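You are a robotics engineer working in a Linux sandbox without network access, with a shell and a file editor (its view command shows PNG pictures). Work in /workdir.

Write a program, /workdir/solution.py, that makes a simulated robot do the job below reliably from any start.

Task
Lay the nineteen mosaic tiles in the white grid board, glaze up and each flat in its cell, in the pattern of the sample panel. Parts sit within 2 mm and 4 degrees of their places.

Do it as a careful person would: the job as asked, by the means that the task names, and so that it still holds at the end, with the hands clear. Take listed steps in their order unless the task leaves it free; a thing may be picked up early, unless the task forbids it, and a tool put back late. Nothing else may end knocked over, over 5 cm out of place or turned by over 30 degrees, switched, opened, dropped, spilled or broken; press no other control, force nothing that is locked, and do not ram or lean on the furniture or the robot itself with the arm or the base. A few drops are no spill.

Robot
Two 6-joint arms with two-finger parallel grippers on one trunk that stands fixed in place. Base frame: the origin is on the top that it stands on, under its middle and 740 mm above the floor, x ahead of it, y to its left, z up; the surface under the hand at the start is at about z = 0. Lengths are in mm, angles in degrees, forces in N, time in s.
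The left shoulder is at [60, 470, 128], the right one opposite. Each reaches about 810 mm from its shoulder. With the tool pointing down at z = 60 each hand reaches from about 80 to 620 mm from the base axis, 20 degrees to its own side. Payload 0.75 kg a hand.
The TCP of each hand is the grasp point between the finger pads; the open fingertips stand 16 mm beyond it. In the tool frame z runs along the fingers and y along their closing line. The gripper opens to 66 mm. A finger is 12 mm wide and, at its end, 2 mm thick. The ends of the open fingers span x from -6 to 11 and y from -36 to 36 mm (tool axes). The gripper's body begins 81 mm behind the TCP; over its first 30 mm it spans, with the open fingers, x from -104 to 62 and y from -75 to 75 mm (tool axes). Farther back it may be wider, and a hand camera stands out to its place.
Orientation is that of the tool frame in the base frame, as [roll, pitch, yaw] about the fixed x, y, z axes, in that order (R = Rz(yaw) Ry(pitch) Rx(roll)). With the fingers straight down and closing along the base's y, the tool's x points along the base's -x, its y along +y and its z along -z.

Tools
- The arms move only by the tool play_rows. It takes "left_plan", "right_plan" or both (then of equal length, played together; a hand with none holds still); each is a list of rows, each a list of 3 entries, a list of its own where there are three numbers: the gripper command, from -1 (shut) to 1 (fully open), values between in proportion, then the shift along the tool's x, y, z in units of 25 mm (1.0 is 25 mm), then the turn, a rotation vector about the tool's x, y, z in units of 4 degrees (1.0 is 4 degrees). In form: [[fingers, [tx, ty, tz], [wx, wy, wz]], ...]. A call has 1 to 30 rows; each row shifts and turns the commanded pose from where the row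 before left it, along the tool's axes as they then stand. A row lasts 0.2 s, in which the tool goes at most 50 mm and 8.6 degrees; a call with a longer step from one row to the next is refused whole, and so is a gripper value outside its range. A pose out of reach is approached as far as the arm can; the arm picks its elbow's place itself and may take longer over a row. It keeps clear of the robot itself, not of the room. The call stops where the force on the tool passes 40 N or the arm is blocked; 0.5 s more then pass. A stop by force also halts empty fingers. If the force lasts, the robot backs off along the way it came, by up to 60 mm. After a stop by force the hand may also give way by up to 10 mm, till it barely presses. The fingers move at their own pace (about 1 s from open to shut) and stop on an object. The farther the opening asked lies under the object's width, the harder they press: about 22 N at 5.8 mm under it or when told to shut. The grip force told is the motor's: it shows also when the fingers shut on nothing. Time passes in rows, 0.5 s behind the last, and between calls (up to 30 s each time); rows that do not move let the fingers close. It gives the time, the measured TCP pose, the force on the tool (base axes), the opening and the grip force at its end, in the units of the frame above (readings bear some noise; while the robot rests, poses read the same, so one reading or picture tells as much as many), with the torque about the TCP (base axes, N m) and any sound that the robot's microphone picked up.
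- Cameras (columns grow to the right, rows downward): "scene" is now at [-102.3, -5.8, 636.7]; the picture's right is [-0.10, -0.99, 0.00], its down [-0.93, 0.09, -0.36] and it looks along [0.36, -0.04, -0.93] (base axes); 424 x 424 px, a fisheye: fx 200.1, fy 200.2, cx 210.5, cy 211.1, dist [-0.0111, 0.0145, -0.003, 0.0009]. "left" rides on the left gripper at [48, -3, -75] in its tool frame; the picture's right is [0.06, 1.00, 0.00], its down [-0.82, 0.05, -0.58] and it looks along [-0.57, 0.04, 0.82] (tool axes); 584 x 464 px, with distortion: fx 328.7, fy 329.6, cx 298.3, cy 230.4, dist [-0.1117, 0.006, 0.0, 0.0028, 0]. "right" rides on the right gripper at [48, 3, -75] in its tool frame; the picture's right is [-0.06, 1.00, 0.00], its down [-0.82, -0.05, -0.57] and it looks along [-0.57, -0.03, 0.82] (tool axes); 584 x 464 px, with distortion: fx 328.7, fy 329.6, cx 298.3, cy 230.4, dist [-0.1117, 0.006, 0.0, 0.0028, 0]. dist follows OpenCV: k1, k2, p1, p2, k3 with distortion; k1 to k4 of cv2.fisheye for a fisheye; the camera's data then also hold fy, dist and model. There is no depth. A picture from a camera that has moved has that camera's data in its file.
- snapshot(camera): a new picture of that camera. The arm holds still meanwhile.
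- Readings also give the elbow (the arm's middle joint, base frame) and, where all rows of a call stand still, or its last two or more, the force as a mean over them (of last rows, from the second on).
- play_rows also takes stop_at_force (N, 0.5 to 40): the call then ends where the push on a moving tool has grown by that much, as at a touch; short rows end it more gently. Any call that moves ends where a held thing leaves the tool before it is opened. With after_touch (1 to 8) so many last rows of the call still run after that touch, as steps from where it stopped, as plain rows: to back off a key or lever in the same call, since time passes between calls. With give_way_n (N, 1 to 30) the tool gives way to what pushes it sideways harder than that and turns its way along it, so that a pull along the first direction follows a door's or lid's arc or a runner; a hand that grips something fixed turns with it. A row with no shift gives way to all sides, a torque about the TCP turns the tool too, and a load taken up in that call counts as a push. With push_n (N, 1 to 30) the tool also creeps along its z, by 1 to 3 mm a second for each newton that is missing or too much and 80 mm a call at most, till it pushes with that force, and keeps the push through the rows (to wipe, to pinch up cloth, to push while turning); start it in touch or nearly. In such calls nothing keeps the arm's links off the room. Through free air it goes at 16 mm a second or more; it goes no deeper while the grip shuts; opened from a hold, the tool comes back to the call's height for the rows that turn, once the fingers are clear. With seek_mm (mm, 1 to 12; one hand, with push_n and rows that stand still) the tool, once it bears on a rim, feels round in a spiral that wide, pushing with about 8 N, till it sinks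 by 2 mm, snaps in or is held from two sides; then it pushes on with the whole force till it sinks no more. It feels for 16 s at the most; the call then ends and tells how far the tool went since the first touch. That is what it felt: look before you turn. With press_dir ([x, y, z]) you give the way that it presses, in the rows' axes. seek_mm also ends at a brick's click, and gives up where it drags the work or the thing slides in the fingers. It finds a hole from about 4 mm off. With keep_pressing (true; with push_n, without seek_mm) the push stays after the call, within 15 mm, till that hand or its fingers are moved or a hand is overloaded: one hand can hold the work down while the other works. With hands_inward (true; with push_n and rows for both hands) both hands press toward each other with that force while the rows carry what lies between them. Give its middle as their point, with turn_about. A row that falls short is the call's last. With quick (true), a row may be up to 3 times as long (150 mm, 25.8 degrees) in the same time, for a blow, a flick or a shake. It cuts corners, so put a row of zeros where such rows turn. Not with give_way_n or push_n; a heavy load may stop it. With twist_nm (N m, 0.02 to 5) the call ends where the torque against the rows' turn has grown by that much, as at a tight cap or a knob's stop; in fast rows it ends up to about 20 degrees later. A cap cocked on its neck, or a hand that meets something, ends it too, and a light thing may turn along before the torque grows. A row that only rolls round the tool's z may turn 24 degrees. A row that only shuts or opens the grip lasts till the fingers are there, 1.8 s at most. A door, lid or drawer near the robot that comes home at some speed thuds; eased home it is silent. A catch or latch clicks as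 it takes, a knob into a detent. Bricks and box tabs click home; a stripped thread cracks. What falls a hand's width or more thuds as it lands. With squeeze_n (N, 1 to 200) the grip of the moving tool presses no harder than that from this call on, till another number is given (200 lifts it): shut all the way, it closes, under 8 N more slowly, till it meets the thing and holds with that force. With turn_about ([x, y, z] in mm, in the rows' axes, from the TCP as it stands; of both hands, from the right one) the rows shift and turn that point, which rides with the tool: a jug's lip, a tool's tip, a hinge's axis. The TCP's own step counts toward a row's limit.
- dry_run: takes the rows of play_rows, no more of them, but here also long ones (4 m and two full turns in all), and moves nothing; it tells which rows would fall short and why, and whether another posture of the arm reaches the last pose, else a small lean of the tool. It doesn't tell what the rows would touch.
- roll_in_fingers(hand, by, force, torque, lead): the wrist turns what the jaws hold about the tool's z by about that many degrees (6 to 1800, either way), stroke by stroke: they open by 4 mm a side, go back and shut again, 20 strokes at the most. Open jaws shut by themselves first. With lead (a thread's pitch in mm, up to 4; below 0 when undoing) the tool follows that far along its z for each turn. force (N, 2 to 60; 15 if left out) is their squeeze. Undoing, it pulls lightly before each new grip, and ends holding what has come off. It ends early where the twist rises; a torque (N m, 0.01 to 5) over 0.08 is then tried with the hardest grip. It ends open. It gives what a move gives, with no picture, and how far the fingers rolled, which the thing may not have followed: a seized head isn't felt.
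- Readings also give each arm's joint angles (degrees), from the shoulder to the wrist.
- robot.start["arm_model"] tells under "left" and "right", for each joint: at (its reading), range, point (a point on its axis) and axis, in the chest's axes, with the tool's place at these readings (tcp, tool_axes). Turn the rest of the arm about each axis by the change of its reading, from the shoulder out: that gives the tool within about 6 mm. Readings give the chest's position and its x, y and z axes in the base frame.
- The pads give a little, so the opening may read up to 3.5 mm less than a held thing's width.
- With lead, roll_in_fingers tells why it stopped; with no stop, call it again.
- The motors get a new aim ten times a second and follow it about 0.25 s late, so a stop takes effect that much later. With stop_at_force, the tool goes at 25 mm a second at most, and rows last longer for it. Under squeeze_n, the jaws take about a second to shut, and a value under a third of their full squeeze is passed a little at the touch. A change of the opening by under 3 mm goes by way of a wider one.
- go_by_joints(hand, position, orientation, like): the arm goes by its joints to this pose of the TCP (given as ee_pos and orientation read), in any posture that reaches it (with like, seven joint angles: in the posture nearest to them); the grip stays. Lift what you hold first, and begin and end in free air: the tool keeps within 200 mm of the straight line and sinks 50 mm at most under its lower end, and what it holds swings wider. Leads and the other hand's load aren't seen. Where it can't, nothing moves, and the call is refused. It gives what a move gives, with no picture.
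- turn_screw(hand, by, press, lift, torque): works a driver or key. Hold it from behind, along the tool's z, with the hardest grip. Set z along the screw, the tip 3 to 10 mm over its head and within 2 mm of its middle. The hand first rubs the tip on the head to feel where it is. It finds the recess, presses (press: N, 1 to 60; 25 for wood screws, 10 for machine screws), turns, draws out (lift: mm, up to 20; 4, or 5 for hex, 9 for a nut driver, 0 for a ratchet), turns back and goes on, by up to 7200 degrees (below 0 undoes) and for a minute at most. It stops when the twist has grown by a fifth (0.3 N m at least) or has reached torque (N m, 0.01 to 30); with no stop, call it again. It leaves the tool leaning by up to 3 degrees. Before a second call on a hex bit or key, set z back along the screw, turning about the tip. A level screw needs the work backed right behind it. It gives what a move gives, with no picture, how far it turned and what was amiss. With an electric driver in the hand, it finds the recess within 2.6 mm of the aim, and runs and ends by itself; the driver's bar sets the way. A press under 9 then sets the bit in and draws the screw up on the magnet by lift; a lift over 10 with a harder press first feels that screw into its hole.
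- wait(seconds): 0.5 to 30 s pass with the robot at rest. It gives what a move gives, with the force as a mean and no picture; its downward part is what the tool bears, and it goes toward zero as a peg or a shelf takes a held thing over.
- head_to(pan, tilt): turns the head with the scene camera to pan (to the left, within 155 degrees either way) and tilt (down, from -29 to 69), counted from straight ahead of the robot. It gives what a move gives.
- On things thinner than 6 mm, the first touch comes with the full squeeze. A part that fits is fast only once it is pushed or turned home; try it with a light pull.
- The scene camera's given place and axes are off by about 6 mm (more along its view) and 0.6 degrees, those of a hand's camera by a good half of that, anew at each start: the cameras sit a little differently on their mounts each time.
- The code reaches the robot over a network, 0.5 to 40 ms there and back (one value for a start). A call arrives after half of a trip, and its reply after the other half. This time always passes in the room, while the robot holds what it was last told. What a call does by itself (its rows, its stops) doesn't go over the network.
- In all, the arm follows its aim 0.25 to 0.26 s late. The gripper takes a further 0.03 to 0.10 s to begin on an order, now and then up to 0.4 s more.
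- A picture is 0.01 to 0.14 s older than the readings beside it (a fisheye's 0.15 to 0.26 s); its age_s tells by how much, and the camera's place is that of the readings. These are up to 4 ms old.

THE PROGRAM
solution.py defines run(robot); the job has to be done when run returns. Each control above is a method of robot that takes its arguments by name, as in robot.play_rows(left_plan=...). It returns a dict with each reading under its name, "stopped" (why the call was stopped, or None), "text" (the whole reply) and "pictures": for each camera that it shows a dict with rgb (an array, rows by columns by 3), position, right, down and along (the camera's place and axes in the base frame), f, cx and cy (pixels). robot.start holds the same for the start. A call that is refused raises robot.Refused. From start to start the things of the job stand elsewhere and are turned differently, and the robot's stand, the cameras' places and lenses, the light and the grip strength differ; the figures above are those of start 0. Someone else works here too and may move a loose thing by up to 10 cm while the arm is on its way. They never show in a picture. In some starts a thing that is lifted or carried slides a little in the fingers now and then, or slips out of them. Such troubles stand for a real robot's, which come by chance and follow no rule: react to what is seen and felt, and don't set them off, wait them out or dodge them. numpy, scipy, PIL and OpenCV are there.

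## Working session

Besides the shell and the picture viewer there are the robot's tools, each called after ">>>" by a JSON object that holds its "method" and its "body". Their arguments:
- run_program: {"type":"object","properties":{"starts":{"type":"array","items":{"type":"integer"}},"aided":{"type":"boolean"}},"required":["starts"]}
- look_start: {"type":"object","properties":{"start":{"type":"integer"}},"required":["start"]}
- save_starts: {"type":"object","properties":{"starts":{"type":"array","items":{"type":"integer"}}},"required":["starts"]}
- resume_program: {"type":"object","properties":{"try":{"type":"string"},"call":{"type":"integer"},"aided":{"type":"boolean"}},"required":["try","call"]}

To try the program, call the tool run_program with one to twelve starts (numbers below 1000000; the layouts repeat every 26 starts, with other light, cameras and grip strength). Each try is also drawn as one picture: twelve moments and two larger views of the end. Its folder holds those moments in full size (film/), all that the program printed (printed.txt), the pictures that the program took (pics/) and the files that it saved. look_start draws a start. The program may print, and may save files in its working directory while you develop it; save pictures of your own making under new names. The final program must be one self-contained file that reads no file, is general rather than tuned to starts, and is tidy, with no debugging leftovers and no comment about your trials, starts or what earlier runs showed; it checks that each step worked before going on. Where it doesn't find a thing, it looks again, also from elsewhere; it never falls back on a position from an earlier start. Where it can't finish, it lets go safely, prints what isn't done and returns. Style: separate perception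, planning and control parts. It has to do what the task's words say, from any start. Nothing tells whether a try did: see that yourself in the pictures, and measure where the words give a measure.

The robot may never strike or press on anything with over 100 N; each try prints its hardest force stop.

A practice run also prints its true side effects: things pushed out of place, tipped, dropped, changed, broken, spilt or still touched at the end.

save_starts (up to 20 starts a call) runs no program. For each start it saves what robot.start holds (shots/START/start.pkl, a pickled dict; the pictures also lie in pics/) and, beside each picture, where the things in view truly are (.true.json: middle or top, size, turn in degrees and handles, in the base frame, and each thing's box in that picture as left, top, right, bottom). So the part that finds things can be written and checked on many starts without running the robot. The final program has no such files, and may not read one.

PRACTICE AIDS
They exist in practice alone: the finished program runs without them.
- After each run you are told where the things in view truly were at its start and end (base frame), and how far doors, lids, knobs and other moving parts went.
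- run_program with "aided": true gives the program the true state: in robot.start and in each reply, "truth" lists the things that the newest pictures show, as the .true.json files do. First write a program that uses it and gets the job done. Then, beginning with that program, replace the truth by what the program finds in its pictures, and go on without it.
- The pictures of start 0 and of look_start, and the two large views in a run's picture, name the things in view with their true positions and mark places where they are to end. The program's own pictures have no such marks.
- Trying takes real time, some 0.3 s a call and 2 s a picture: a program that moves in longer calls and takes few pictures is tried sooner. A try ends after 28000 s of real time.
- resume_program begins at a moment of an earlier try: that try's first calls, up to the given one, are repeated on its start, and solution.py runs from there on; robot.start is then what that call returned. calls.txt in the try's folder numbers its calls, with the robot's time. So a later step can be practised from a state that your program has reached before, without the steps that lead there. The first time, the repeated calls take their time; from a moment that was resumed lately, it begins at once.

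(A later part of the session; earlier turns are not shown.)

```bash
cd /workdir && cat src/b1_camera.py src/b2_models.py
```

```text
# ======================================================================
# Perception: pictures and the fitting of edge models to them
# ======================================================================

class View:
    """A picture with its lens and the pose of its camera."""

    def __init__(self, picture):
        self.rgb = np.ascontiguousarray(picture["rgb"], dtype=np.float32)
        self.smooth = cv2.GaussianBlur(self.rgb, (0, 0), 0.7)
        self.height, self.width = self.rgb.shape[:2]
        self.focal = np.array([picture["f"], picture.get("fy", picture["f"])])
        self.centre = np.array([picture["cx"], picture["cy"]])
        self.fisheye = picture.get("model") == "fisheye"
        self.distortion = np.array(picture.get("dist", np.zeros(5)), float)
        u, _, v = np.linalg.svd(np.column_stack([picture[k] for k in ("right", "down", "along")]))
        self.camera = pose(picture["position"], u @ v)
        self.hidden = np.zeros((self.height, self.width), np.uint8)

    def pixels(self, points):
        """Pixels of points that are given in the camera's own frame."""
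        x, y, z = points[..., 0], points[..., 1], points[..., 2]
        if self.fisheye:
            radius = np.hypot(x, y) + 1e-9
            angle = np.arctan2(radius, z)
            scale = angle * np.polyval(np.r_[self.distortion[::-1], 1], angle ** 2) / radius
            return np.stack([x * scale, y * scale], -1) * self.focal + self.centre
        k1, k2, p1, p2, k3 = self.distortion
        x, y = x / np.maximum(z, 1.0), y / np.maximum(z, 1.0)
        r2 = np.minimum(x * x + y * y, 2.5)
        scale = 1 + r2 * (k1 + r2 * (k2 + r2 * k3))
        bent = np.stack([x * scale + 2 * p1 * x * y + p2 * (r2 + 2 * x * x),
                         y * scale + p1 * (r2 + 2 * y * y) + 2 * p2 * x * y], -1)
        return bent * self.focal + self.centre

    def project(self, points, frame=np.eye(4)):
        return self.pixels(apply(inverse(self.camera) @ frame, points))

    def rays(self, pixels):
        """Directions, in the base frame, in which pixels look."""
        matrix = np.array([[self.focal[0], 0, self.centre[0]], [0, self.focal[1], self.centre[1]], [0, 0, 1]])
        undistort = cv2.fisheye.undistortPoints if self.fisheye else cv2.undistortPoints
        flat = undistort(np.array(pixels, float).reshape(-1, 1, 2), matrix, self.distortion)[:, 0]
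        return unit(np.c_[flat, np.ones(len(flat))]) @ self.camera[:3, :3].T

    def onto_level(self, pixels, z):
        rays, eye = self.rays(pixels), self.camera[:3, 3]
        return eye + rays * ((z - eye[2]) / np.minimum(rays[:, 2], -0.05))[:, None]

    def sample(self, pixels, image=None, border=cv2.BORDER_REPLICATE):
        image = self.smooth if image is None else image
        grid = np.clip(pixels, -9999, 9999).astype(np.float32)
        grid = grid.reshape(-1, grid.shape[-2], 2)
        values = cv2.remap(image, grid[..., 0], grid[..., 1], cv2.INTER_LINEAR, borderMode=border)
        return values.reshape(pixels.shape[:-1] + image.shape[2:])

    def sees(self, pixels, hidden=None):
        hidden = self.hidden if hidden is None else hidden
        column, row = np.round(np.clip(pixels, -9999, 9999)).astype(int).reshape(-1, 2).T
        inside = (column > 2) & (row > 2) & (column < self.width - 3) & (row < self.height - 3)
        free = hidden[np.clip(row, 0, self.height - 1), np.clip(column, 0, self.width - 1)] == 0
        return (inside & free).reshape(pixels.shape[:-1])

    def hide(self, outline, frame, margin, mask=None):
        """Marks the picture of a convex body as hidden."""
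        mask = self.hidden if mask is None else mask
        points = apply(inverse(self.camera) @ frame, outline)
        if points[:, 2].min() > 5:
            hull = cv2.convexHull(np.round(np.clip(self.pixels(points), -4000, 4000)).astype(np.int32))
            cv2.fillConvexPoly(mask, hull, 1)
            if margin:
                cv2.polylines(mask, [hull], True, 1, 2 * margin)


STEP, FALL, BAND, RISE = range(4)


@dataclass
class Edges:
    """Points on the edges of a model. Going outward the picture changes in any way (STEP), turns
    darker (FALL) or brighter (RISE), or is dark from the inner to the outer point (BAND)."""
    inner: np.ndarray
    outer: np.ndarray
    along: np.ndarray
    outward: np.ndarray
    kind: np.ndarray
    tint: np.ndarray
    label: np.ndarray
    slack: np.ndarray

    @classmethod
    def of(cls, inner, along, outward, kind, outer=None, tint=(1, 1, 1), label=0, slack=0.0):
        count = len(inner)
        rows = [np.broadcast_to(a, (count, 3)) for a in (inner, inner if outer is None else outer, along, outward)]
        return cls(*rows, np.broadcast_to(kind, count), np.broadcast_to(np.divide(tint, np.sum(tint)), (count, 3)),
                   np.broadcast_to(label, count), np.broadcast_to(slack, count))

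    @classmethod
    def join(cls, parts):
        return cls(*(np.concatenate(column) for column in zip(*(vars(p).values() for p in parts))))

    def __getitem__(self, index):
        return Edges(*(column[index] for column in vars(self).values()))

    def __len__(self):
        return len(self.inner)

    def moved(self, frame):
        rotation = frame[:3, :3].T
        return Edges(apply(frame, self.inner), apply(frame, self.outer), self.along @ rotation,
                     self.outward @ rotation, self.kind, self.tint, self.label, self.slack)


@dataclass
class Fit:
    frame: np.ndarray
    edges: Edges
    support: np.ndarray
    covariance: np.ndarray

    @property
    def score(self):
        return float(self.support.mean()) if len(self.support) else 0.0


def edge_response(view, frame, edges, reach):
    """For each edge point: its pixel, its outward normal, and how well the picture shows that
    kind of edge at each offset along the normal."""
    at = view.project(edges.inner, frame)
    tangent = unit(view.project(edges.inner + edges.along, frame) - at)
    normal = tangent[:, ::-1] * [1, -1]
    normal *= np.sign(np.sum(normal * (view.project(edges.inner + edges.outward, frame) - at), 1))[:, None]
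    band = np.clip(np.sum(normal * (view.project(edges.outer, frame) - at), 1), 0, 30)
    offsets = np.arange(-reach, reach + 0.01, 0.5)

    def slope(start):
        across = at[:, None] + normal[:, None] * (start[:, None] + np.arange(-reach - 1, reach + 1.01, 0.5))[..., None]
        colours = np.mean([view.sample(across + k * tangent[:, None]) for k in (-2, 0, 2)], 0)
        return colours[:, 4:] - colours[:, :-4], (colours[:, 4:] + colours[:, :-4]) / 2

    spread = np.where(edges.kind == BAND, np.maximum(2.6 - band, 0) / 2, 0)
    change, level = slope(-spread)
    fall = -np.sum(change * edges.tint[:, None], 2) / (np.sum(level * edges.tint[:, None], 2) + 30)
    chroma = change - level * (change.sum(2) / (level.sum(2) + 1))[..., None]
    step = np.sqrt(np.mean(change ** 2 + 3 * chroma ** 2, 2)) / (level.mean(2) + 30)
    change, level = slope(band + spread)
    rise = change.mean(2) / (level.mean(2) + 30)
    fall, rise = np.maximum(fall, 0), np.maximum(rise, 0)
    kind = edges.kind[:, None]
    dark_band = 0.7 * np.sqrt(fall * rise) + 0.25 * fall + 0.05 * rise
    strength = np.select([kind == STEP, kind == FALL, kind == BAND], [step, fall, dark_band], rise)
    return at, normal, offsets, strength


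def best_offsets(offsets, strength, width):
    """The most likely peak of each response, and how distinct it is (0 to 1)."""
    peak = np.zeros_like(strength, bool)
    peak[:, 1:-1] = (strength[:, 1:-1] >= strength[:, :-2]) & (strength[:, 1:-1] > strength[:, 2:])
    liked = peak * np.sqrt(strength) * np.exp(-0.5 * (offsets / width) ** 2)
    rows, k = np.arange(len(strength)), np.clip(liked.argmax(1), 1, len(offsets) - 2)
    before, top, after = (strength[rows, k + d] for d in (-1, 0, 1))
    fine = np.clip(0.5 * (before - after) / np.minimum(before - 2 * top + after, -1e-9), -0.5, 0.5)
    return offsets[k] + 0.5 * fine, peak[rows, k] * top ** 2 / (top ** 2 + 0.04 ** 2)


def fit_model(view, model, frame, spread, reaches, prior=None, pivot=np.eye(4)):
    """Moves a model so that its edges lie on the picture's. model(frame) gives the visible edges;
    spread holds the standard deviations of the prior pose, about the pivot in the model's frame."""
    prior = frame if prior is None else prior
    stiffness = np.diag(1 / np.square(spread))
    covariance = np.linalg.inv(stiffness)
    for reach in reaches:
        edges = model(frame)
        if len(edges) < 4:
            return Fit(frame, edges, np.zeros(len(edges)), covariance)
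        at, normal, offsets, strength = edge_response(view, frame, edges, reach)
        offset, clarity = best_offsets(offsets, strength, 0.7 * reach)
        wanted = np.sum(at * normal, 1) + offset
        local = apply(inverse(pivot), edges.inner)
        frame = frame @ pivot
        slopes = np.column_stack([np.sum((view.project(local, frame @ motion(e * h)) - at) * normal, 1) / h
                                  for e, h in zip(np.eye(6), [0.01] * 3 + [1e-4] * 3)])
        noise = np.hypot(1.0, edges.slack * np.linalg.norm(slopes[:, :3], axis=1))
        for scale in np.geomspace(max(reach / 2, 1.0), max(reach / 8, 0.8), 4):
            residual = wanted - np.sum(view.project(local, frame) * normal, 1)
            weight = clarity / (1 + (residual / (scale * noise)) ** 2) ** 1.5 / noise ** 2
            pull = inverse(frame) @ prior @ pivot
            covariance = np.linalg.inv(slopes.T @ (slopes * weight[:, None]) + stiffness)
            frame = frame @ motion(covariance @ (slopes.T @ (weight * residual)
                                                 + stiffness @ np.r_[pull[:3, 3], rotation_vector(pull)]))
        residual = wanted - np.sum(view.project(local, frame) * normal, 1)
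        frame = frame @ inverse(pivot)
    return Fit(frame, edges, clarity * np.exp(-0.5 * (residual / (1.2 * noise)) ** 2), covariance)


# ======================================================================
# Perception: the shapes of the fingers, a tile and the grid board
# ======================================================================

FINGERTIP = np.array([4.4, 0.0, 16.0])      # middle of the fingers' ends, in the tool's frame
FINGERTIP_WIDTH = 10.0
FINGER_BACK = np.array([0.225, 0.38, -1.0])  # the edges of a finger, from its end toward the hand
FINGER_PALM = np.array([-0.335, 0.085, -1.0])

TILE_RADIUS = 25.5                           # middle to flat side
TILE_THICKNESS = 10.5                        # a tile's frame lies in the middle of its glazed top
GLAZE_DEPTH = 2.3
GLAZE_ROUNDING = 2.2
GLAZES = {"white": (1, 1, 1), "green": (0.2, 1, 0.4), "blue": (0.1, 0.5, 1), "orange": (1, 0.4, 0.1)}

PITCH = 55.2                                 # the board's frame lies on the floor of its middle cell
BOARD_HALF = np.array([150.0, 140.0])
BOARD_FLOOR = 17.5
RIB = np.array([[-1.7, 0.0], [-0.5, 3.6], [0.5, 3.6], [1.7, 0.0]])

FLATS = np.array([[np.cos(a), np.sin(a), 0] for a in np.arange(6) * 60 * DEG])
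UP = np.array([0.0, 0.0, 1.0])
CELLS = np.array([a * FLATS[0] + b * FLATS[1] for a in range(-2, 3) for b in range(-2, 3) if abs(a + b) <= 2]) * PITCH
NEIGHBOURS = [[next((j for j, other in enumerate(CELLS) if np.linalg.norm(cell + PITCH * flat - other) < 1), None)
               for flat in FLATS] for cell in CELLS]


def hexagon(radius, z=0.0):
    return (FLATS + np.roll(FLATS, 1, 0)) * radius * 2 / 3 + z * UP


TILE_BODY = np.r_[hexagon(TILE_RADIUS), hexagon(TILE_RADIUS, -TILE_THICKNESS)]


def seat(cell):
    """Pose, in the board's frame, of a tile that lies in a cell."""
    return pose(CELLS[cell] + TILE_THICKNESS * UP)


def finger_corners(width, sign):
    half = FINGERTIP_WIDTH / 2
    return FINGERTIP + [half, sign * width / 2, 0], FINGERTIP + [-half, sign * width / 2, 0]


def finger_edges(width):
    parts, steps = [], (np.arange(8)[:, None] + 0.7) / 8.4
    for sign in (-1, 1):
        mirror = np.array([1, sign, 1])
        front, rear = finger_corners(width, sign)
        for start, run, outward in ((front + [0, 0.2 * sign, 0], 20 * FINGER_BACK, (1, 1, 0)),
                                    (front - [1, 0, 0], rear - front + [2, 0, 0], (0, -1, 0)),
                                    (rear, 25 * FINGER_PALM, (-1, -1, 0))):
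            parts.append(Edges.of(start + steps * run * mirror, unit(run * mirror), mirror * outward, RISE))
    return Edges.join(parts)


def finger_outline(width, sign):
    mirror = np.array([1, sign, 1])
    front, rear = finger_corners(width, sign)
    back = np.array([0, 20, 40, 60, 80])[:, None]
    return np.r_[front + back * FINGER_BACK * mirror, rear + back * FINGER_PALM * mirror,
                 [rear + [-20, sign * 45, -75]]]


def tile_edges(eye, colour, count=7, free_sides=True, slack=0.0):
    """The outline of a tile's glaze as seen from a point in the tile's frame."""
    side = np.repeat(np.arange(6), count)
    normal = FLATS[side]
    along = np.cross(UP, normal)
    place = np.tile(np.linspace(-11, 11, count), 6)[:, None] * along
    beyond = normal @ eye - TILE_RADIUS
    slant = np.arctan2(np.maximum(-beyond, 0), eye[2] + GLAZE_DEPTH)[:, None]
    inner = place + normal * (TILE_RADIUS - GLAZE_ROUNDING * (1 - np.cos(slant))) + UP * (GLAZE_ROUNDING * np.sin(slant) - GLAZE_DEPTH)
    foot = place + normal * TILE_RADIUS - UP * TILE_THICKNESS
    kind = np.where(beyond > 0.06 * eye[2], BAND if free_sides else FALL, STEP)
    return Edges.of(inner, along, normal, kind, foot, GLAZES[colour], side, slack)


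def rib_edges(eye, taken):
    """The ribs that have no tile beside them, as dark bands seen from a point in the board's frame."""
    ribs = np.array([(i, k) for i in range(len(CELLS)) for k, j in enumerate(NEIGHBOURS[i])
                     if (j is None or j > i) and i not in taken and j not in taken], int).reshape(-1, 2)
    cell, side = np.repeat(ribs, 4, 0).T
    normal = FLATS[side]
    along = np.cross(UP, normal)
    middle = CELLS[cell] + normal * PITCH / 2 + along * np.tile([-9, -3, 3, 9], len(ribs))[:, None]
    bearing = (RIB[:, 0] - np.sum((eye - middle) * normal, 1)[:, None]) / (eye[2] - RIB[:, 1])
    first, last = RIB[bearing.argmin(1)], RIB[bearing.argmax(1)]
    return Edges.of(middle + normal * first[:, :1] + UP * first[:, 1:], along, normal, BAND,
                    middle + normal * last[:, :1] + UP * last[:, 1:], label=-1)


def rim_edges():
    parts = []
    for axis, sign in itertools.product((0, 1), (-1, 1)):
        outward, along = sign * np.eye(3)[axis], np.eye(3)[1 - axis]
        points = outward * (BOARD_HALF[axis] - 0.4) + np.linspace(-130, 130, 18)[:, None] * along
        parts.append(Edges.of(points, along, outward, STEP, label=-2, slack=0.8))
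    return Edges.join(parts)


def board_edges(view, frame, laid, doubtful=()):
    """The visible edges of the board with its tiles (laid maps cells to colours)."""
    eye = apply(inverse(frame), view.camera[:3, 3])
    covered = view.hidden.copy()
    for cell in [*laid, *doubtful]:
        view.hide(TILE_BODY, frame @ seat(cell), 3, covered)
    low = Edges.join([rib_edges(eye, {*laid, *doubtful}), rim_edges()])
    parts = [low[view.sees(view.project(low.inner, frame), covered) & view.sees(view.project(low.outer, frame), covered)]]
    for cell, colour in laid.items():
        rim = tile_edges(eye - seat(cell)[:3, 3], colour, 4, False, 0.35).moved(seat(cell))
        rim.label = np.full(len(rim), cell)
        parts.append(rim[view.sees(view.project(rim.inner, frame))])
    edges = Edges.join(parts)
    return edges[apply(inverse(view.camera) @ frame, edges.inner)[:, 2] > 30]


def fit_board(view, frame, laid, spread, reaches, doubtful=(), pivot=np.eye(4), prior=None):
    return fit_model(view, lambda f: board_edges(view, f, laid, doubtful), frame, spread, reaches, prior, pivot)


def fit_tile(view, frame, colour, spread, reaches, prior=None, free_sides=True):
    def model(f):
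        edges = tile_edges(apply(inverse(f), view.camera[:3, 3]), colour, free_sides=free_sides)
        return edges[view.sees(view.project(edges.inner, f))]
    return fit_model(view, model, frame, spread, reaches, prior)


def fit_fingers(view, tool, width, spread=5.0):
    """Where the tool truly is in a hand camera's picture; the cameras sit loosely on their mounts."""
    edges = finger_edges(width)
    starts = [tool @ shift(0, y, z) for y, z in ((0, 0), (-4, 0), (4, 0), (0, -6), (0, 6))]
    fits = [fit_model(view, lambda f: edges, start, [spread] * 3 + [0.002] * 3, (20, 10, 5, 3), tool) for start in starts]
    return max(fits, key=lambda fit: fit.score)


def hide_fingers(view, tool, width, margin=5):
    for sign in (-1, 1):
        view.hide(finger_outline(width, sign), tool, margin)
```

```bash
cd /workdir && cat src/b3_search.py
```

```text
# ======================================================================
# Perception: finding the board, the sample panel and the loose tiles
# ======================================================================

PANEL = shift(z=146) @ turn(2, -90 * DEG) @ turn(0, 65 * DEG)   # the pattern's middle over the table
PANEL_BOX = np.array([[-158, -175, -200], [158, 190, 6]])
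TILE_LEVEL = 18.0                                               # rough height of a loose tile's top
LEANING = 9 * DEG


@dataclass(eq=False)
class Tile:
    frame: np.ndarray
    colour: str
    distance: float                                             # from the camera that saw it
    clutter: np.ndarray                                         # how occupied each flat side looks
    setbacks: list = field(default_factory=list)

    @property
    def place(self):
        return self.frame[:3, 3]


def contrast(view):
    """Near 1 where a line or a border runs through the picture, near 0 on plain surfaces."""
    logs = np.log(view.rgb + 20)
    variance = cv2.GaussianBlur(logs ** 2, (0, 0), 0.9) - cv2.GaussianBlur(logs, (0, 0), 0.9) ** 2
    return np.tanh(np.sqrt(np.maximum(variance, 0).mean(2)) / 0.1)


def lattice_pattern():
    """Points on the joints of the nineteen hexagons, and points inside them."""
    joints = np.array([cell + flat * PITCH / 2 + np.cross(UP, flat) * along
                       for cell in CELLS for flat in FLATS for along in (-8, 8)])
    return np.unique(joints.round(1) + 0.0, axis=0), np.concatenate([CELLS + 8 * flat for flat in FLATS[::2]])


def best_place(view, lines, plain, corners, yaws, step=3.0):
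    """The place and yaw on the table at which a pattern of lines and plain spots shows best."""
    points = np.r_[lines, plain]
    weights = np.r_[np.full(len(lines), 1 / len(lines)), np.full(len(plain), -1 / len(plain))]
    heights = np.round(points[:, 2] / 2) * 2
    margin = int(np.linalg.norm(points[:, :2], axis=1).max() / step) + 2
    rows, columns = ((np.subtract(corners[1], corners[0])) / step).astype(int)
    grid = np.dstack(np.mgrid[-margin:rows + margin, -margin:columns + margin]) * step + corners[0]
    image = contrast(view)
    plans = {z: view.sample(view.project(np.dstack([grid, np.full(grid.shape[:2], z)])), image) for z in set(heights)}
    best = -np.inf, None
    for yaw in yaws:
        cells = np.round(apply(turn(2, yaw), points)[:, :2] / step).astype(int) + margin
        score = sum(np.float32(w) * plans[z][i:i + rows, j:j + columns] for w, z, (i, j) in zip(weights, heights, cells))
        if score.max() > best[0]:
            i, j = np.unravel_index(score.argmax(), score.shape)
            best = float(score.max()), shift(*grid[i + margin, j + margin]) @ turn(2, yaw)
    return best


def find_board(view, yaws):
    """The board's rough pose in the scene camera's picture, or None."""
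    joints, inside = lattice_pattern()
    signs = np.array(list(itertools.product((-1, 1), (-1, 1), (0,))))
    margins = np.concatenate([signs * spot for spot in ((105, 115, 0), (132, 120, 0), (132, 85, 0))])
    lines, plain = np.r_[joints, rim_edges().inner[::2]], np.r_[inside, margins]
    score, frame = best_place(view, lines + (BOARD_FLOOR + 2) * UP, plain + BOARD_FLOOR * UP,
                              ((130, -320), (600, 320)), yaws)
    return frame @ shift(z=BOARD_FLOOR) if score > 0.2 else None


def find_panel(view):
    """The pose of the sample panel's pattern in the scene camera's picture, or None."""
    joints, inside = lattice_pattern()
    score, frame = best_place(view, apply(PANEL, joints), apply(PANEL, inside),
                              ((380, -380), (760, 380)), np.arange(-24, 25, 2) * DEG)
    return frame @ PANEL if score > 0.2 else None


def face_colour(view, frame, radius=13):
    pixels = view.project(np.r_[hexagon(radius), hexagon(radius / 2), [np.zeros(3)]], frame)
    seen = view.sees(pixels)
    return np.median(view.sample(pixels)[seen if seen.any() else ~seen], 0)


def glaze_of(colour, white):
    """Names a glaze; white is how a white thing would look in its place."""
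    red, green, blue = colour / white
    if red > 1.45 * green and red > 2.2 * blue:
        return "orange"
    if green > 1.22 * red and green > 1.08 * blue:
        return "green"
    return "blue" if blue > 1.22 * red or green < 0.56 else "white"


def read_pattern(view, panel):
    """The glaze of each cell of the sample panel."""
    colours = np.array([face_colour(view, panel @ pose(cell)) for cell in CELLS])
    white = colours[colours.min(1).argmax()]
    return [glaze_of(colour, white) for colour in colours]


def plain_patches(view):
    """Outlines, in pixels, of even and convex patches of about a tile's size."""
    logs = np.log(cv2.GaussianBlur(view.rgb, (0, 0), 1.0) + 20)
    grey = logs.mean(2, keepdims=True)
    channels = np.dstack([grey, 1.5 * (logs - grey)])
    slope = np.sqrt(np.sum(cv2.Sobel(channels, -1, 1, 0) ** 2 + cv2.Sobel(channels, -1, 0, 1) ** 2, 2)) / 8
    for limit in (0.05, 0.032, 0.02, 0.013, 0.009):
        even = cv2.morphologyEx(((slope < limit) & (view.hidden == 0)).astype(np.uint8), cv2.MORPH_OPEN, np.ones((5, 5)))
        contours, tree = cv2.findContours(even, cv2.RETR_CCOMP, cv2.CHAIN_APPROX_SIMPLE)
        for contour, links in zip(contours, tree[0] if contours else ()):
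            area, hull = cv2.contourArea(contour), cv2.convexHull(contour)
            if links[3] < 0 and area > 150 and area > 0.8 * cv2.contourArea(hull):
                outline = hull[:, 0].astype(float)
                outline += 3 * unit(outline - outline.mean(0))
                if 800 < cv2.contourArea(view.onto_level(outline, TILE_LEVEL)[:, :2].astype(np.float32)) < 4200:
                    yield outline


def tile_guesses(view, outline):
    """Poses of a tile with this outline: lying flat, and the two ways of leaning."""
    ground = view.onto_level(outline, TILE_LEVEL)[:, :2]
    moments = cv2.moments(ground.astype(np.float32))
    middle = np.array([moments["m10"], moments["m01"]]) / moments["m00"]
    spreads, axes = np.linalg.eigh(np.array([[moments["mu20"], moments["mu11"]], [moments["mu11"], moments["mu02"]]]))
    stretch = axes * np.sqrt(spreads / moments["m00"]) @ axes.T / (0.527 * TILE_RADIUS)
    angles = np.arange(72) * 5 * DEG
    extent = ((ground - middle) @ np.linalg.inv(stretch) @ [np.cos(angles), np.sin(angles)]).max(0)
    flat = pose((*middle, TILE_LEVEL)) @ turn(2, np.angle(-extent @ np.exp(6j * angles)) / 6)
    corners = hexagon(TILE_RADIUS)
    shown = np.c_[(corners @ flat[:3, :3].T)[:, :2] @ stretch + middle, np.full(6, TILE_LEVEL)]
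    shown = apply(inverse(view.camera), shown)
    _, turns, _, _ = cv2.solvePnPGeneric(corners, shown[:, :2] / shown[:, 2:], np.eye(3), None, flags=cv2.SOLVEPNP_IPPE)
    leaning = [pose(flat[:3, 3], view.camera[:3, :3] @ cv2.Rodrigues(t)[0]) for t in turns]
    return flat, [frame for frame in leaning if frame[2, 2] > np.cos(50 * DEG)]


def levelled(frame):
    return pose(frame[:3, 3]) @ turn(2, yaw_of(frame))


def best_tile_fit(view, guesses, colour, spread):
    """Fits a loose tile, which lies flat unless leaning explains its outline clearly better."""
    scale = view.focal[0] / np.linalg.norm(guesses[0][:3, 3] - view.camera[:3, 3])
    reaches = np.geomspace(max(1.5 * spread * scale, 5), 3, 5)
    flat = fit_tile(view, levelled(guesses[0]), colour, [8, 8, 8, 1.2 * DEG, 1.2 * DEG, 0.3], reaches)
    free = max((fit_tile(view, guess, colour, [8, 8, 8, 0.25, 0.25, 0.3], reaches) for guess in guesses),
               key=lambda fit: fit.score)
    if tilt_of(free.frame) < LEANING:
        flat = max(flat, fit_tile(view, levelled(free.frame), colour, [8, 8, 8, 1.2 * DEG, 1.2 * DEG, 0.3], (4, 3, 3)),
                   key=lambda fit: fit.score)
        return flat if free.score < flat.score + 0.12 else free
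    return flat if free.score < flat.score + 0.04 else free


def is_tile(fit):
    sides = [fit.support[fit.edges.label == side] for side in range(6)]
    clear = sum(len(side) >= 3 and side.mean() > 0.45 for side in sides)
    return fit.score > 0.62 and clear >= 5 and tilt_of(fit.frame) < 48 * DEG and -8 < fit.frame[2, 3] < 55


def surroundings(view, frame):
    """Colours beside each flat side of a tile, where a finger would come down."""
    spots = np.array([[flat * out + np.cross(UP, flat) * along + 3 * UP for out in (35, 39) for along in (-6, 0, 6)]
                      for flat in FLATS])
    pixels = view.project(spots, frame)
    return view.sample(pixels), view.sees(pixels)


def glaze_seen(view, frame, cast):
    colours, seen = surroundings(view, frame)
    ground = np.percentile((colours[seen] / cast).max(1), 75) if seen.any() else 150.0
    return glaze_of(face_colour(view, frame), cast * ground * 1.1)


def describe(view, frame, colour):
    colours, seen = surroundings(view, frame)
    logs = np.log(colours + 20)
    strange = np.linalg.norm(logs - np.median(logs.reshape(-1, 3), 0), axis=2) * seen
    return Tile(frame, colour, np.linalg.norm(frame[:3, 3] - view.camera[:3, 3]), np.minimum(strange.mean(1), 0.8))


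def find_tiles(view, cast, wanted=lambda frame, colour: True):
    """The tiles in a hand camera's picture; cast is the camera's tint on white things."""
    found = []
    for outline in plain_patches(view):
        flat, leaning = tile_guesses(view, outline)
        place = flat[:3, 3]
        near = [(fit, colour) for fit, colour in found if np.linalg.norm(fit.frame[:2, 3] - place[:2]) < 22]
        if np.linalg.norm(place - view.camera[:3, 3]) > 520 or any(fit.score > 0.85 for fit, _ in near):
            continue
        colour = glaze_seen(view, flat, cast)
        if not wanted(flat, colour):
            continue
        fit = best_tile_fit(view, [flat] + leaning, colour, 3)
        if is_tile(fit) and wanted(fit.frame, colour) and all(fit.score > other.score for other, _ in near):
            found = [pair for pair in found if not any(pair[0] is other for other, _ in near)] + [(fit, colour)]
    return [describe(view, fit.frame, colour) for fit, colour in found]


def refit_tile(view, frame, colour, spread):
    """Fits a loose tile near a known pose; None if it isn't there."""
    fit = best_tile_fit(view, [frame], colour, spread)
    return fit.frame if is_tile(fit) and np.linalg.norm(fit.frame[:3, 3] - frame[:3, 3]) < 3 * spread + 3 else None


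def fit_held(view, tool, held, colour):
    """Pose of the tile in the fingers, which square it up but let it slide and swing; or None."""
    def attempt(slide, swing, reaches):
        start = tool @ shift(*slide) @ held @ motion(np.r_[0, 0, 0, held[1, :3] * swing])
        return fit_tile(view, start, colour, [3, 3, 3, 0.1, 0.1, 0.04], reaches)

    fit = attempt((0, 0, 0), 0, (8, 5, 3, 3))
    if fit.score < 0.85:
        starts = itertools.product(((0, 0, 0), (-6, 0, 0), (6, 0, 0), (0, 0, 4)), (0, -0.25, 0.25))
        fit = max([fit] + [attempt(*start, (14, 8, 5, 3, 3)) for start in starts], key=lambda fit: fit.score)
    trace('held fit', round(fit.score, 2), len(fit.edges))
    return inverse(tool) @ fit.frame if fit.score > 0.6 and len(fit.edges) > 24 else None


def locate_board(view, guess, laid, radius, doubtful=()):
    """The board's exact pose, searched for within a radius of a guess; or None."""
    def attempt(start, rough):
        scale = view.focal[0] / (view.camera[2, 3] - BOARD_FLOOR) / 1.3
        spread = [rough] * 3 + [rough * 0.003 + 0.01] * 3
        reaches = np.geomspace(max(rough * scale, 4), 3, 5 if rough > 3 else 2)
        return fit_board(view, start, laid, spread, reaches, doubtful, pivot)

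    def merit(fit):
        return (fit.support.sum() + 3) / (len(fit.edges) + 10)

    pivot = pose(apply(inverse(guess), view.onto_level([view.centre], BOARD_FLOOR)[0]) * [1, 1, 0])
    fit = attempt(guess, 5)
    if fit.score < 0.8 or radius > 15:
        starts = [cell * 0.26 for cell in CELLS if np.linalg.norm(cell) * 0.26 <= max(radius, 15)]
        fit = max([fit] + [attempt(guess @ pose(start), 11) for start in starts], key=merit)
    for _ in range(3):
        rival = max((attempt(fit.frame @ pose(PITCH * flat), 1) for flat in FLATS), key=merit)
        if merit(rival) < merit(fit) + 0.02:
            break
        fit = rival
    fit = attempt(fit.frame, 2)
    offset = np.linalg.norm((fit.frame @ pivot)[:3, 3] - (guess @ pivot)[:3, 3])
    trace('board fit', round(fit.score, 2), len(fit.edges), 'rival', round(merit(rival) - merit(fit), 2), 'offset', round(offset, 1))
    return fit if fit.score > 0.62 and len(fit.edges) > 40 and offset < radius + 10 else None


def belongs_to_board(view, board, laid, frame, colour):
    """Whether what looks like a tile is an empty cell, or a tile that has been laid."""
    eye, seen = apply(inverse(board), [view.camera[:3, 3], frame[:3, 3]])
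    for cell, middle in enumerate(CELLS):
        level = TILE_THICKNESS if cell in laid else 1.5
        hit = eye + (seen - eye) * (eye[2] - level) / (eye[2] - seen[2])
        if np.linalg.norm(hit[:2] - middle[:2]) < 8 and colour == laid.get(cell, "white"):
            return abs(wrap(yaw_of(frame) - yaw_of(board), 60 * DEG)) < 8 * DEG
    return False


def seating(view, board, cell, colour):
    """The pose of a tile relative to its seat in a cell, and how well the picture bears that out."""
    place = board @ seat(cell)
    fits = [fit_tile(view, place @ pose(start), colour, [3, 3, 1.5, 0.05, 0.05, 0.05], (7, 4, 3, 3), place, False)
            for start in (np.zeros(3), *(3 * FLATS + 1.5 * UP))]
    fit = max(fits, key=lambda fit: fit.score + 0.03 * (fit is fits[0]))
    return inverse(place) @ fit.frame, fit.score if len(fit.edges) > 30 else 0.0


def calibrate(sightings, board):
    """Each arm's joint errors, and the board's pose, from sightings of the board. A sighting is
    (side, kinematics, joints as read, pose of the tool in the board's frame)."""
    joint_spread = np.array([1.5, 0.8, 0.8, 3.0, 1.2, 3.0, 1.0, 1.0, 1.0]) * DEG
    spread = np.r_[joint_spread, joint_spread, 10, 10, 1.2 * DEG]
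    noise = np.array([0.6] * 3 + [0.2 * DEG] * 3)

    def unpack(scaled):
        values = scaled * spread
        return dict(zip(SIDES, values[:18].reshape(2, 9))), board @ shift(*values[18:20]) @ turn(2, values[20])

    def residuals(scaled):
        errors, frame = unpack(scaled)
        return np.r_[np.ravel([difference(frame @ tool, kin.forward(q + kin.error(q, errors[side]))) / noise
                               for side, kin, q, tool in sightings]), scaled]

    result = least_squares(residuals, np.zeros(len(spread)), loss="soft_l1", f_scale=2.0, xtol=1e-4, ftol=1e-4)
    return (*unpack(result.x), np.abs(result.fun[:-len(spread)]).max())
```

```bash
cd /workdir && cat src/c_planning.py src/d_control.py
```

```text
# ======================================================================
# Planning
# ======================================================================

GRIP_DEPTH = 5.5                  # of the fingertips under a tile's top
PITCHES = np.array([0, 10, -10, 20, -20, 30, -30]) * DEG
CARRY_HEIGHT = 60.0               # of the fingertips over the table
LOOK_BACK = 75.0
RELAY_COST = 7.0
RELAY_SPOTS = [shift(x, y, TILE_THICKNESS) for x in (-121, 121) for y in (-109, 109)]

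HAND_BOX = np.array([[-104, -75, -150], [70, 75, -78]])
HAND_POINTS = np.array([*itertools.product(*HAND_BOX.T), *itertools.product((-45, 45), (-45, 45), (-215,)),
                        (75, -22, -62), (75, 22, -62)])
FINGER_POINTS = np.array([(4, -38, 16), (4, 38, 16), (0, -58, -30), (0, 58, -30)])


def box_distance(points, box):
    beyond = np.maximum(box[0] - points, points - box[1])
    return np.linalg.norm(np.maximum(beyond, 0), axis=1) + np.minimum(beyond.max(1), 0)


def hexagon_distance(points, frame):
    return (apply(inverse(frame), points) @ FLATS.T).max(1) - TILE_RADIUS


def grip(flat, pitch):
    """The tool's pose, in a tile's frame, for a grip across a pair of flat sides."""
    return tool_down(-GRIP_DEPTH * UP, (flat * 60 - 90) * DEG, pitch) @ pose(-FINGERTIP)


def at_height(tool, height):
    return shift(z=height - apply(tool, FINGERTIP)[2]) @ tool


def lifted(tool):
    return at_height(tool, max(CARRY_HEIGHT, apply(tool, FINGERTIP)[2]))


@dataclass
class Move:
    cost: float
    side: str
    tile: Tile
    flat: int
    pitch: float
    cell: int = None              # None where the tile goes to a relay spot
    spot: np.ndarray = None       # where it goes, in the board's frame


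class Planner:
    """Chooses grips, poses and paths that the arms reach and that keep them clear of the room."""

    def __init__(self, kinematics, panel):
        self.kinematics, self.panel = kinematics, panel
        shoulders = np.array([kin.shoulder for kin in kinematics.values()])
        self.fence = np.array([[-300, shoulders[:, 1].min() - 135], [panel[0, 3] + 70, shoulders[:, 1].max() + 135]])
        posts = [(0, 0, z, 50) for z in range(0, 420, 35)]
        posts += [(x, y, z, 78) for x, y, _ in shoulders for z in range(0, 180, 35)]
        posts += [(*apply(panel, (x, y, 0)), 6) for x in PANEL_BOX[:, 0] for y in np.linspace(*PANEL_BOX[:, 1], 14)]
        self.posts = np.array(posts, float)

    def widen(self, place):
        """A thing that lies somewhere shows that there is room for a hand round it."""
        self.fence = np.array([np.minimum(self.fence[0], place[:2] - 112), np.maximum(self.fence[1], place[:2] + 112)])

    def clearance(self, kin, q, tool):
        hand = apply(tool, HAND_POINTS)
        points = np.r_[hand, apply(tool, FINGER_POINTS)]
        elbow = kin.elbow(q)[:2]
        return min(hand[:, 2].min() - 32,
                   np.min([points[:, :2] - self.fence[0], self.fence[1] - points[:, :2]]),
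                   np.min([elbow - self.fence[0], self.fence[1] - elbow]) - 40,
                   box_distance(apply(inverse(self.panel), points), PANEL_BOX).min(),
                   (box_distance(apply(inverse(tool), self.posts[:, :3]), HAND_BOX) - self.posts[:, 3]).min())

    def strain(self, side, *tools):
        """How awkward the worst of these poses is; infinite if one is out of reach or collides."""
        kin, worst = self.kinematics[side], 0.0
        for tool in tools:
            q = kin.joints(tool)
            leeway = kin.leeway(q)
            clearance = self.clearance(kin, q, tool) if leeway > 0 else -1
            if clearance < 0:
                return np.inf
            worst = max(worst, (max(35 - clearance, 0) / 16) ** 2 + max(1 - leeway / (14 * DEG), 0) ** 2 * 2)
        return worst

    def route(self, side, start, end, step=32):
        """Poses, one a row, that lead from start to end, drawing the hand in or out where needed."""
        kin, best = self.kinematics[side], (-np.inf, None)
        height = max(apply(t, FINGERTIP)[2] for t in (start, end))
        for radius in (None, 520, 440, 360, 290):
            stops = [start, end]
            if radius:
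                stops[1:1] = [at_height(kin.from_polar(polar[0], radius, 0, polar[3]) @ turn(1, np.pi), min(height, 150))
                              for polar in map(kin.polar, stops)]
            poses = [tool for a, b in zip(stops, stops[1:]) for tool in kin.sweep(a, b, step)]
            joints = [kin.joints(tool) for tool in [start] + poses]
            room = [self.clearance(kin, q, tool) for q, tool in zip(joints, [start] + poses)]
            leeway = [kin.leeway(q) for q in joints]
            if min(leeway) < min(leeway[0], leeway[-1], 0) - 2 * DEG:
                continue
            spare = min(room) - min(room[0], room[-1], 20)
            if spare > -3:
                return poses
            if spare > best[0] and min(room) > -8:
                best = spare, poses
        return best[1]

    def viewpoint(self, side, target, distance, swing=0.0):
        """A tool pose from which the hand camera looks down at a target, or None."""
        kin, best = self.kinematics[side], (np.inf, None)
        azimuth = np.arctan2(*(target - kin.shoulder)[1::-1])
        for yaw, pitch in itertools.product((0, 25, -25, 60, -60, 100, -100), (20, 10, 0, -10, -20)):
            tool = tool_down(target, azimuth + swing + yaw * DEG, pitch * DEG)
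            tool = tool @ shift(0.44 * distance - 48, 0, 75 - 0.9 * distance)
            cost = abs(yaw) / 50 + (20 - pitch) / 12
            if cost < best[0] and apply(tool, FINGERTIP)[2] > CARRY_HEIGHT - 1:
                cost += self.strain(side, tool)
                best = (cost, tool) if cost < best[0] else best
        return best[1]

    def calibration_poses(self, side, board, count=6):
        """Varied poses from which a hand's camera sees the board; the first has the widest view."""
        kin = self.kinematics[side]
        toward = unit((kin.shoulder - board[:3, 3]) * [1, 1, 0])
        first = self.viewpoint(side, board[:3, 3] + 40 * toward, 300)
        options = []
        for out, across, yaw, pitch, distance in itertools.product(
                (-20, 40, 80), (-60, 60), (-140, -70, 0, 70, 140), (-15, 0, 22), (190, 270)):
            target = board[:3, 3] + out * toward + across * np.cross(UP, toward)
            tool = tool_down(target, np.arctan2(-toward[1], -toward[0]) + yaw * DEG, pitch * DEG)
            tool = tool @ shift(0.5 * distance - 48, 0, 75 - 0.866 * distance)
            if apply(tool, FINGERTIP)[2] > CARRY_HEIGHT + 15 and self.strain(side, tool) < 0.5:
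                options.append(tool)
        chosen = [] if first is None else [first]
        weights = np.array([3, 2, 2, 2, 2, 0.6])
        while options and len(chosen) < count:
            gaps = [min((np.linalg.norm((kin.joints(a) - kin.joints(b)) * weights) for b in chosen), default=0)
                    for a in options]
            chosen.append(options.pop(int(np.argmax(gaps))))
        return chosen[:1] + sorted(chosen[1:], key=lambda tool: kin.joints(tool)[5])

    def pick_cost(self, side, tile, flat, pitch, others):
        tool = tile.frame @ grip(flat, pitch)
        cost = self.strain(side, tool, tool @ shift(z=-LOOK_BACK), lifted(tool))
        if np.isinf(cost):
            return cost
        tips = apply(tool, [FINGERTIP + [x, y, 0] for x in (-6, 6) for y in (-38, -30, 30, 38)])
        blocked = any(hexagon_distance(tips, other).min() < 2 and other[2, 3] > tips[:, 2].min() - 2 for other in others)
        clutter = tile.clutter[[flat, (flat + 3) % 6]].max() * (tilt_of(tile.frame) < LEANING and tile.place[2] < 21)
        failures = sum(abs(axis @ tool[:3, 1]) > 0.9 for axis in tile.setbacks)
        return cost + 12 * blocked + 6 * clutter + 8 * failures + 2 * abs(tool[2, 1]) + (tilt_of(tool) / (25 * DEG)) ** 2

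    def best_pick(self, side, tile, pitch, others):
        """Cost and flat side of the best grip on a tile at this pitch."""
        near = [f for f in others if f is not tile.frame and np.linalg.norm(f[:2, 3] - tile.place[:2]) < 80]
        return min((self.pick_cost(side, tile, flat, pitch, near), flat) for flat in range(6))

    def best_drop(self, side, place, held, others):
        """Cost and turn of the best way to lay a held tile at a place."""
        options = []
        for k in range(6):
            tool = place @ turn(2, k * 60 * DEG) @ inverse(held)
            cost = self.strain(side, tool, lifted(tool))
            beside = apply(tool, [FINGERTIP + [0, y, 0] for y in (-42, 42)])
            neighbours = sum(np.linalg.norm(beside[:, :2] - other[:2, 3], axis=1).min() < 32 for other in others)
            options.append((cost + 0.6 * neighbours + abs(self.kinematics[side].joints(tool)[5]) / 8, k * 60 * DEG))
        return min(options)

    def ways(self, tiles, place, others):
        """The moves that bring one of the tiles straight to a place."""
        for side, pitch in itertools.product(SIDES, PITCHES):
            drop = self.best_drop(side, place, inverse(grip(0, pitch)), others)[0]
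            drop += (pitch / ((14 if pitch < 0 else 18) * DEG)) ** 2
            for tile in tiles if drop < np.inf else ():
                cost, flat = self.best_pick(side, tile, pitch, others)
                if cost < np.inf:
                    yield Move(cost + drop + 2 * len(tile.setbacks) - tile.place[1] / 400, side, tile, flat, pitch)

    def free_spots(self, board, others):
        return [spot for spot in RELAY_SPOTS
                if all(np.linalg.norm((board @ spot)[:2, 3] - other[:2, 3]) > 62 for other in others)]

    def next_move(self, board, wanted, tiles, laid):
        """The next move, filling the board from left to right; wanted maps open cells to colours.
        Where no arm reaches both tile and cell, the tile goes by way of a corner of the board."""
        others = [tile.frame for tile in tiles] + [board @ seat(cell) for cell in laid]
        for cell in sorted(wanted, key=lambda cell: -(board @ seat(cell))[1, 3]):
            place = board @ seat(cell)
            fitting = [tile for tile in tiles if tile.colour == wanted[cell]]
            if any(np.linalg.norm(tile.place[:2] - place[:2, 3]) < 54 for tile in tiles):
                continue
            moves = [replace(move, cell=cell, spot=seat(cell)) for move in self.ways(fitting, place, others)]
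            if fitting and min((move.cost for move in moves), default=np.inf) > RELAY_COST:
                for spot in self.free_spots(board, others):
                    relayed = Tile(board @ spot, wanted[cell], 0, np.zeros(6))
                    onward = min((move.cost for move in self.ways([relayed], place, others)), default=np.inf)
                    if onward < np.inf:
                        moves += [replace(move, cost=move.cost + onward + RELAY_COST, spot=spot)
                                  for move in self.ways(fitting, relayed.frame, others)]
            if moves:
                return min(moves, key=lambda move: move.cost)
        return None

    def clearing_move(self, board, tile, tiles, laid):
        """A move that takes a stray tile off the cells to a corner of the board."""
        others = [other.frame for other in tiles] + [board @ seat(cell) for cell in laid]
        moves = [replace(move, spot=spot) for spot in self.free_spots(board, others)
                 for move in self.ways([tile], board @ spot, others)]
        return min(moves, key=lambda move: move.cost, default=None)


# ======================================================================
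# Control
# ======================================================================

class Setback(Exception):
    """A step didn't work; the job goes on from a fresh look."""


class Arm:
    """One arm with its gripper and camera. Poses are true ones: the calibrated errors of the
    readings, the arm's sag and the friction of its joints are made up for here."""

    FULL_OPENING = 66.0
    JITTER = 0.11 * DEG
    JOINT_SETS = [list(s) for n in range(1, 7) for s in itertools.combinations(range(6), n)]

    def __init__(self, robot, side):
        self.robot, self.side = robot, side
        shoulder = np.add(robot.start["arm_model"][side]["point"][1], robot.start["chest position"])
        self.kin = Kinematics(np.round(shoulder))
        self.take(robot.start)
        self.given_mount = inverse(self.reading) @ View(robot.start["pictures"][side]).camera
        self.mount = self.given_mount
        self.errors = np.zeros(9)
        self.cast = np.ones(3)
        self.aim = self.reading
        self.opening = self.FULL_OPENING
        self.trim = np.zeros((2, 6))
        self.heading = np.zeros(6)

    def take(self, reply):
        rotation = Rotation.from_euler("xyz", reply[self.side + "_orientation"], degrees=True)
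        self.reading = pose(reply[self.side + "_ee_pos"], rotation.as_matrix())
        self.width = reply[self.side + "_gripper_width"]

    @property
    def q(self):
        """The joint angles as read."""
        return self.kin.joints(self.reading)

    @property
    def tool(self):
        return self.kin.forward(self.q + self.kin.error(self.q, self.errors))

    def joints_for(self, tool):
        q = self.kin.joints(tool)
        return q - self.kin.error(q - self.errors[:6], self.errors)

    def look(self):
        view = View(self.robot.snapshot(camera=self.side)["pictures"][self.side])
        self.reading = view.camera @ inverse(self.given_mount)
        view.camera = self.tool @ self.mount
        hide_fingers(view, self.tool, self.width)
        trace('look', self, view)
        return view

    def lead(self, q):
        """How far each joint's aim must lie from q to get there, going the way it is heading."""
        upper, forearm, hand = self.kin.levers(q)
        sag = np.array([0, 5.0 * upper + 5.3 * (forearm + 0.3 * hand) - 1.05, 0.35 + 1.3 * hand, 0, 0, 0])
        friction = np.array([0.2, 0.85 + 1.3 * max(upper, -0.1), 0.48, 0.18, 0.18, 0.18])
        trim = self.trim.mean(0) + self.heading * (self.trim[1] - self.trim[0]) / 2
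        return (self.heading * friction - sag) * DEG + trim

    def anchor(self, aim):
        """Goes by the joints to a pose in free air, after which the commanded pose is known for sure."""
        angles = Rotation.from_matrix(aim[:3, :3]).as_euler("xyz", degrees=True)
        like = np.degrees(np.insert(self.kin.joints(aim), 2, 0))
        trace('anchor', self.side, like)
        self.take(self.robot.go_by_joints(hand=self.side, position=aim[:3, 3].tolist(), orientation=angles.tolist()))
        self.aim = aim

    def play(self, aims):
        rows, fingers = [], 2 * self.opening / self.FULL_OPENING - 1
        for aim in aims:
            origin, step = self.aim, inverse(self.aim) @ aim
            vector = np.r_[step[:3, 3], rotation_vector(step)]
            parts = int(max(np.linalg.norm(vector[:3]) / 48, np.linalg.norm(vector[3:]) / (8.4 * DEG))) + 1
            for k in range(1, parts + 1):
                step = inverse(self.aim) @ origin @ motion(vector * k / parts)
                rows.append([fingers, (step[:3, 3] / 25).tolist(), (rotation_vector(step) / (4 * DEG)).tolist()])
                self.aim = origin @ motion(vector * k / parts)
        for k in range(0, len(rows), 30):
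            reply = self.robot.play_rows(**{self.side + "_plan": rows[k:k + 30]})
            self.take(reply)
            trace('reply', reply)
            if reply["stopped"]:
                self.resync()
                raise Setback(f"the {self.side} arm was stopped: {reply['stopped']}")
        if np.abs(self.kin.joints(self.aim) - self.q - self.lead(self.q)).max() > 4 * DEG:
            self.resync()
            raise Setback(f"the {self.side} arm fell short of its aim")

    def resync(self):
        """After a stop the commanded pose is unknown: rises a little if low, and sets it anew."""
        fingers = 2 * self.opening / self.FULL_OPENING - 1
        rise = np.clip(CARRY_HEIGHT - apply(self.tool, FINGERTIP)[2], 0, 45)
        row = [fingers, (self.reading[2, :3] * rise / 3 / 25).tolist(), [0, 0, 0]]
        self.take(self.robot.play_rows(**{self.side + "_plan": [row] * 3}))
        self.heading, self.trim = np.zeros(6), np.zeros((2, 6))
        self.anchor(self.kin.forward(self.q + self.lead(self.q)))

    def follow(self, poses):
        """Goes through the poses, one a row."""
        start = q = self.q
        aims = []
        for tool in poses:
            following = self.joints_for(tool)
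            self.heading = np.where(abs(following - q) > 0.04 * DEG, np.sign(following - q), self.heading)
            q = following
            aims.append(self.kin.forward(q + self.lead(q)))
        self.play(aims + aims[-1:])
        trace('move', self, start, q, 'follow')

    def glide(self, target, step=8.0):
        """Goes to a nearby pose in a straight line."""
        start = self.tool
        way = difference(target, start)
        count = int(max(np.linalg.norm(way[:3]) / step, np.linalg.norm(way[3:]) / (3 * DEG))) + 1
        self.follow([pose(start[:3, 3] + t * way[:3], motion(t * way)[:3, :3] @ start[:3, :3])
                     for t in np.arange(1, count + 1) / count])

    def settle(self, target, point, tolerance, tries=8):
        """Corrects the pose of a point of the tool with the joints that disturb it least. The tolerance is
        for level offset, height, tilt and yaw; returns the miss that is left, in tolerances."""
        tolerance = np.array(tolerance)[[0, 0, 1, 2, 2, 3]]
        for attempt in range(tries + 1):
            error = difference(target @ point, self.tool @ point) / tolerance
            miss = max(np.hypot(*error[:2]), abs(error[2]), np.hypot(*error[3:5]), abs(error[5]))
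            if miss <= 1 or attempt == tries:
                trace('settled', attempt, round(miss, 2), error * tolerance * [1, 1, 1, 57.3, 57.3, 57.3])
                return miss
            q = self.q
            effect = self.kin.jacobian(self.kin.joints(self.tool), point) / tolerance[:, None]
            best, step = np.inf, None
            for joints in self.JOINT_SETS:
                columns = effect[:, joints]
                change = np.linalg.lstsq(columns, error, rcond=None)[0]
                cost = np.sum((columns @ change - error) ** 2) + np.sum((columns * self.JITTER) ** 2)
                if cost < best:
                    best, step = cost, np.zeros(6)
                    step[joints] = change
            step *= min(1, 4 * DEG / (abs(step).max() + 1e-9))
            self.heading = np.sign(step)
            self.play([self.kin.forward(q + step + self.lead(q + step))])
            trace('move', self, q, q + step, 'settle')
            self.learn(q)

    def learn(self, start):
        """Adjusts the leads of the joints that were just driven to what they showed."""
        miss = self.kin.joints(self.aim) - self.q - self.lead(self.q)
        moved = (self.q - start) * self.heading > 0.05 * DEG
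        for j in np.flatnonzero(self.heading):
            if moved[j] or miss[j] * self.heading[j] > 0:
                way = int(self.heading[j] > 0)
                self.trim[way, j] += 0.4 * miss[j]
                self.trim[1 - way, j] += 0.2 * miss[j]
        self.trim = np.clip(self.trim, -0.8 * DEG, 0.8 * DEG)

    def open_to(self, opening):
        self.opening = opening
        self.play([self.aim])
        trace('opening', opening, self.width)

    @property
    def holds_tile(self):
        return self.opening == 0 and 2 * TILE_RADIUS - 6 < self.width < 2 * TILE_RADIUS + 2.5
```

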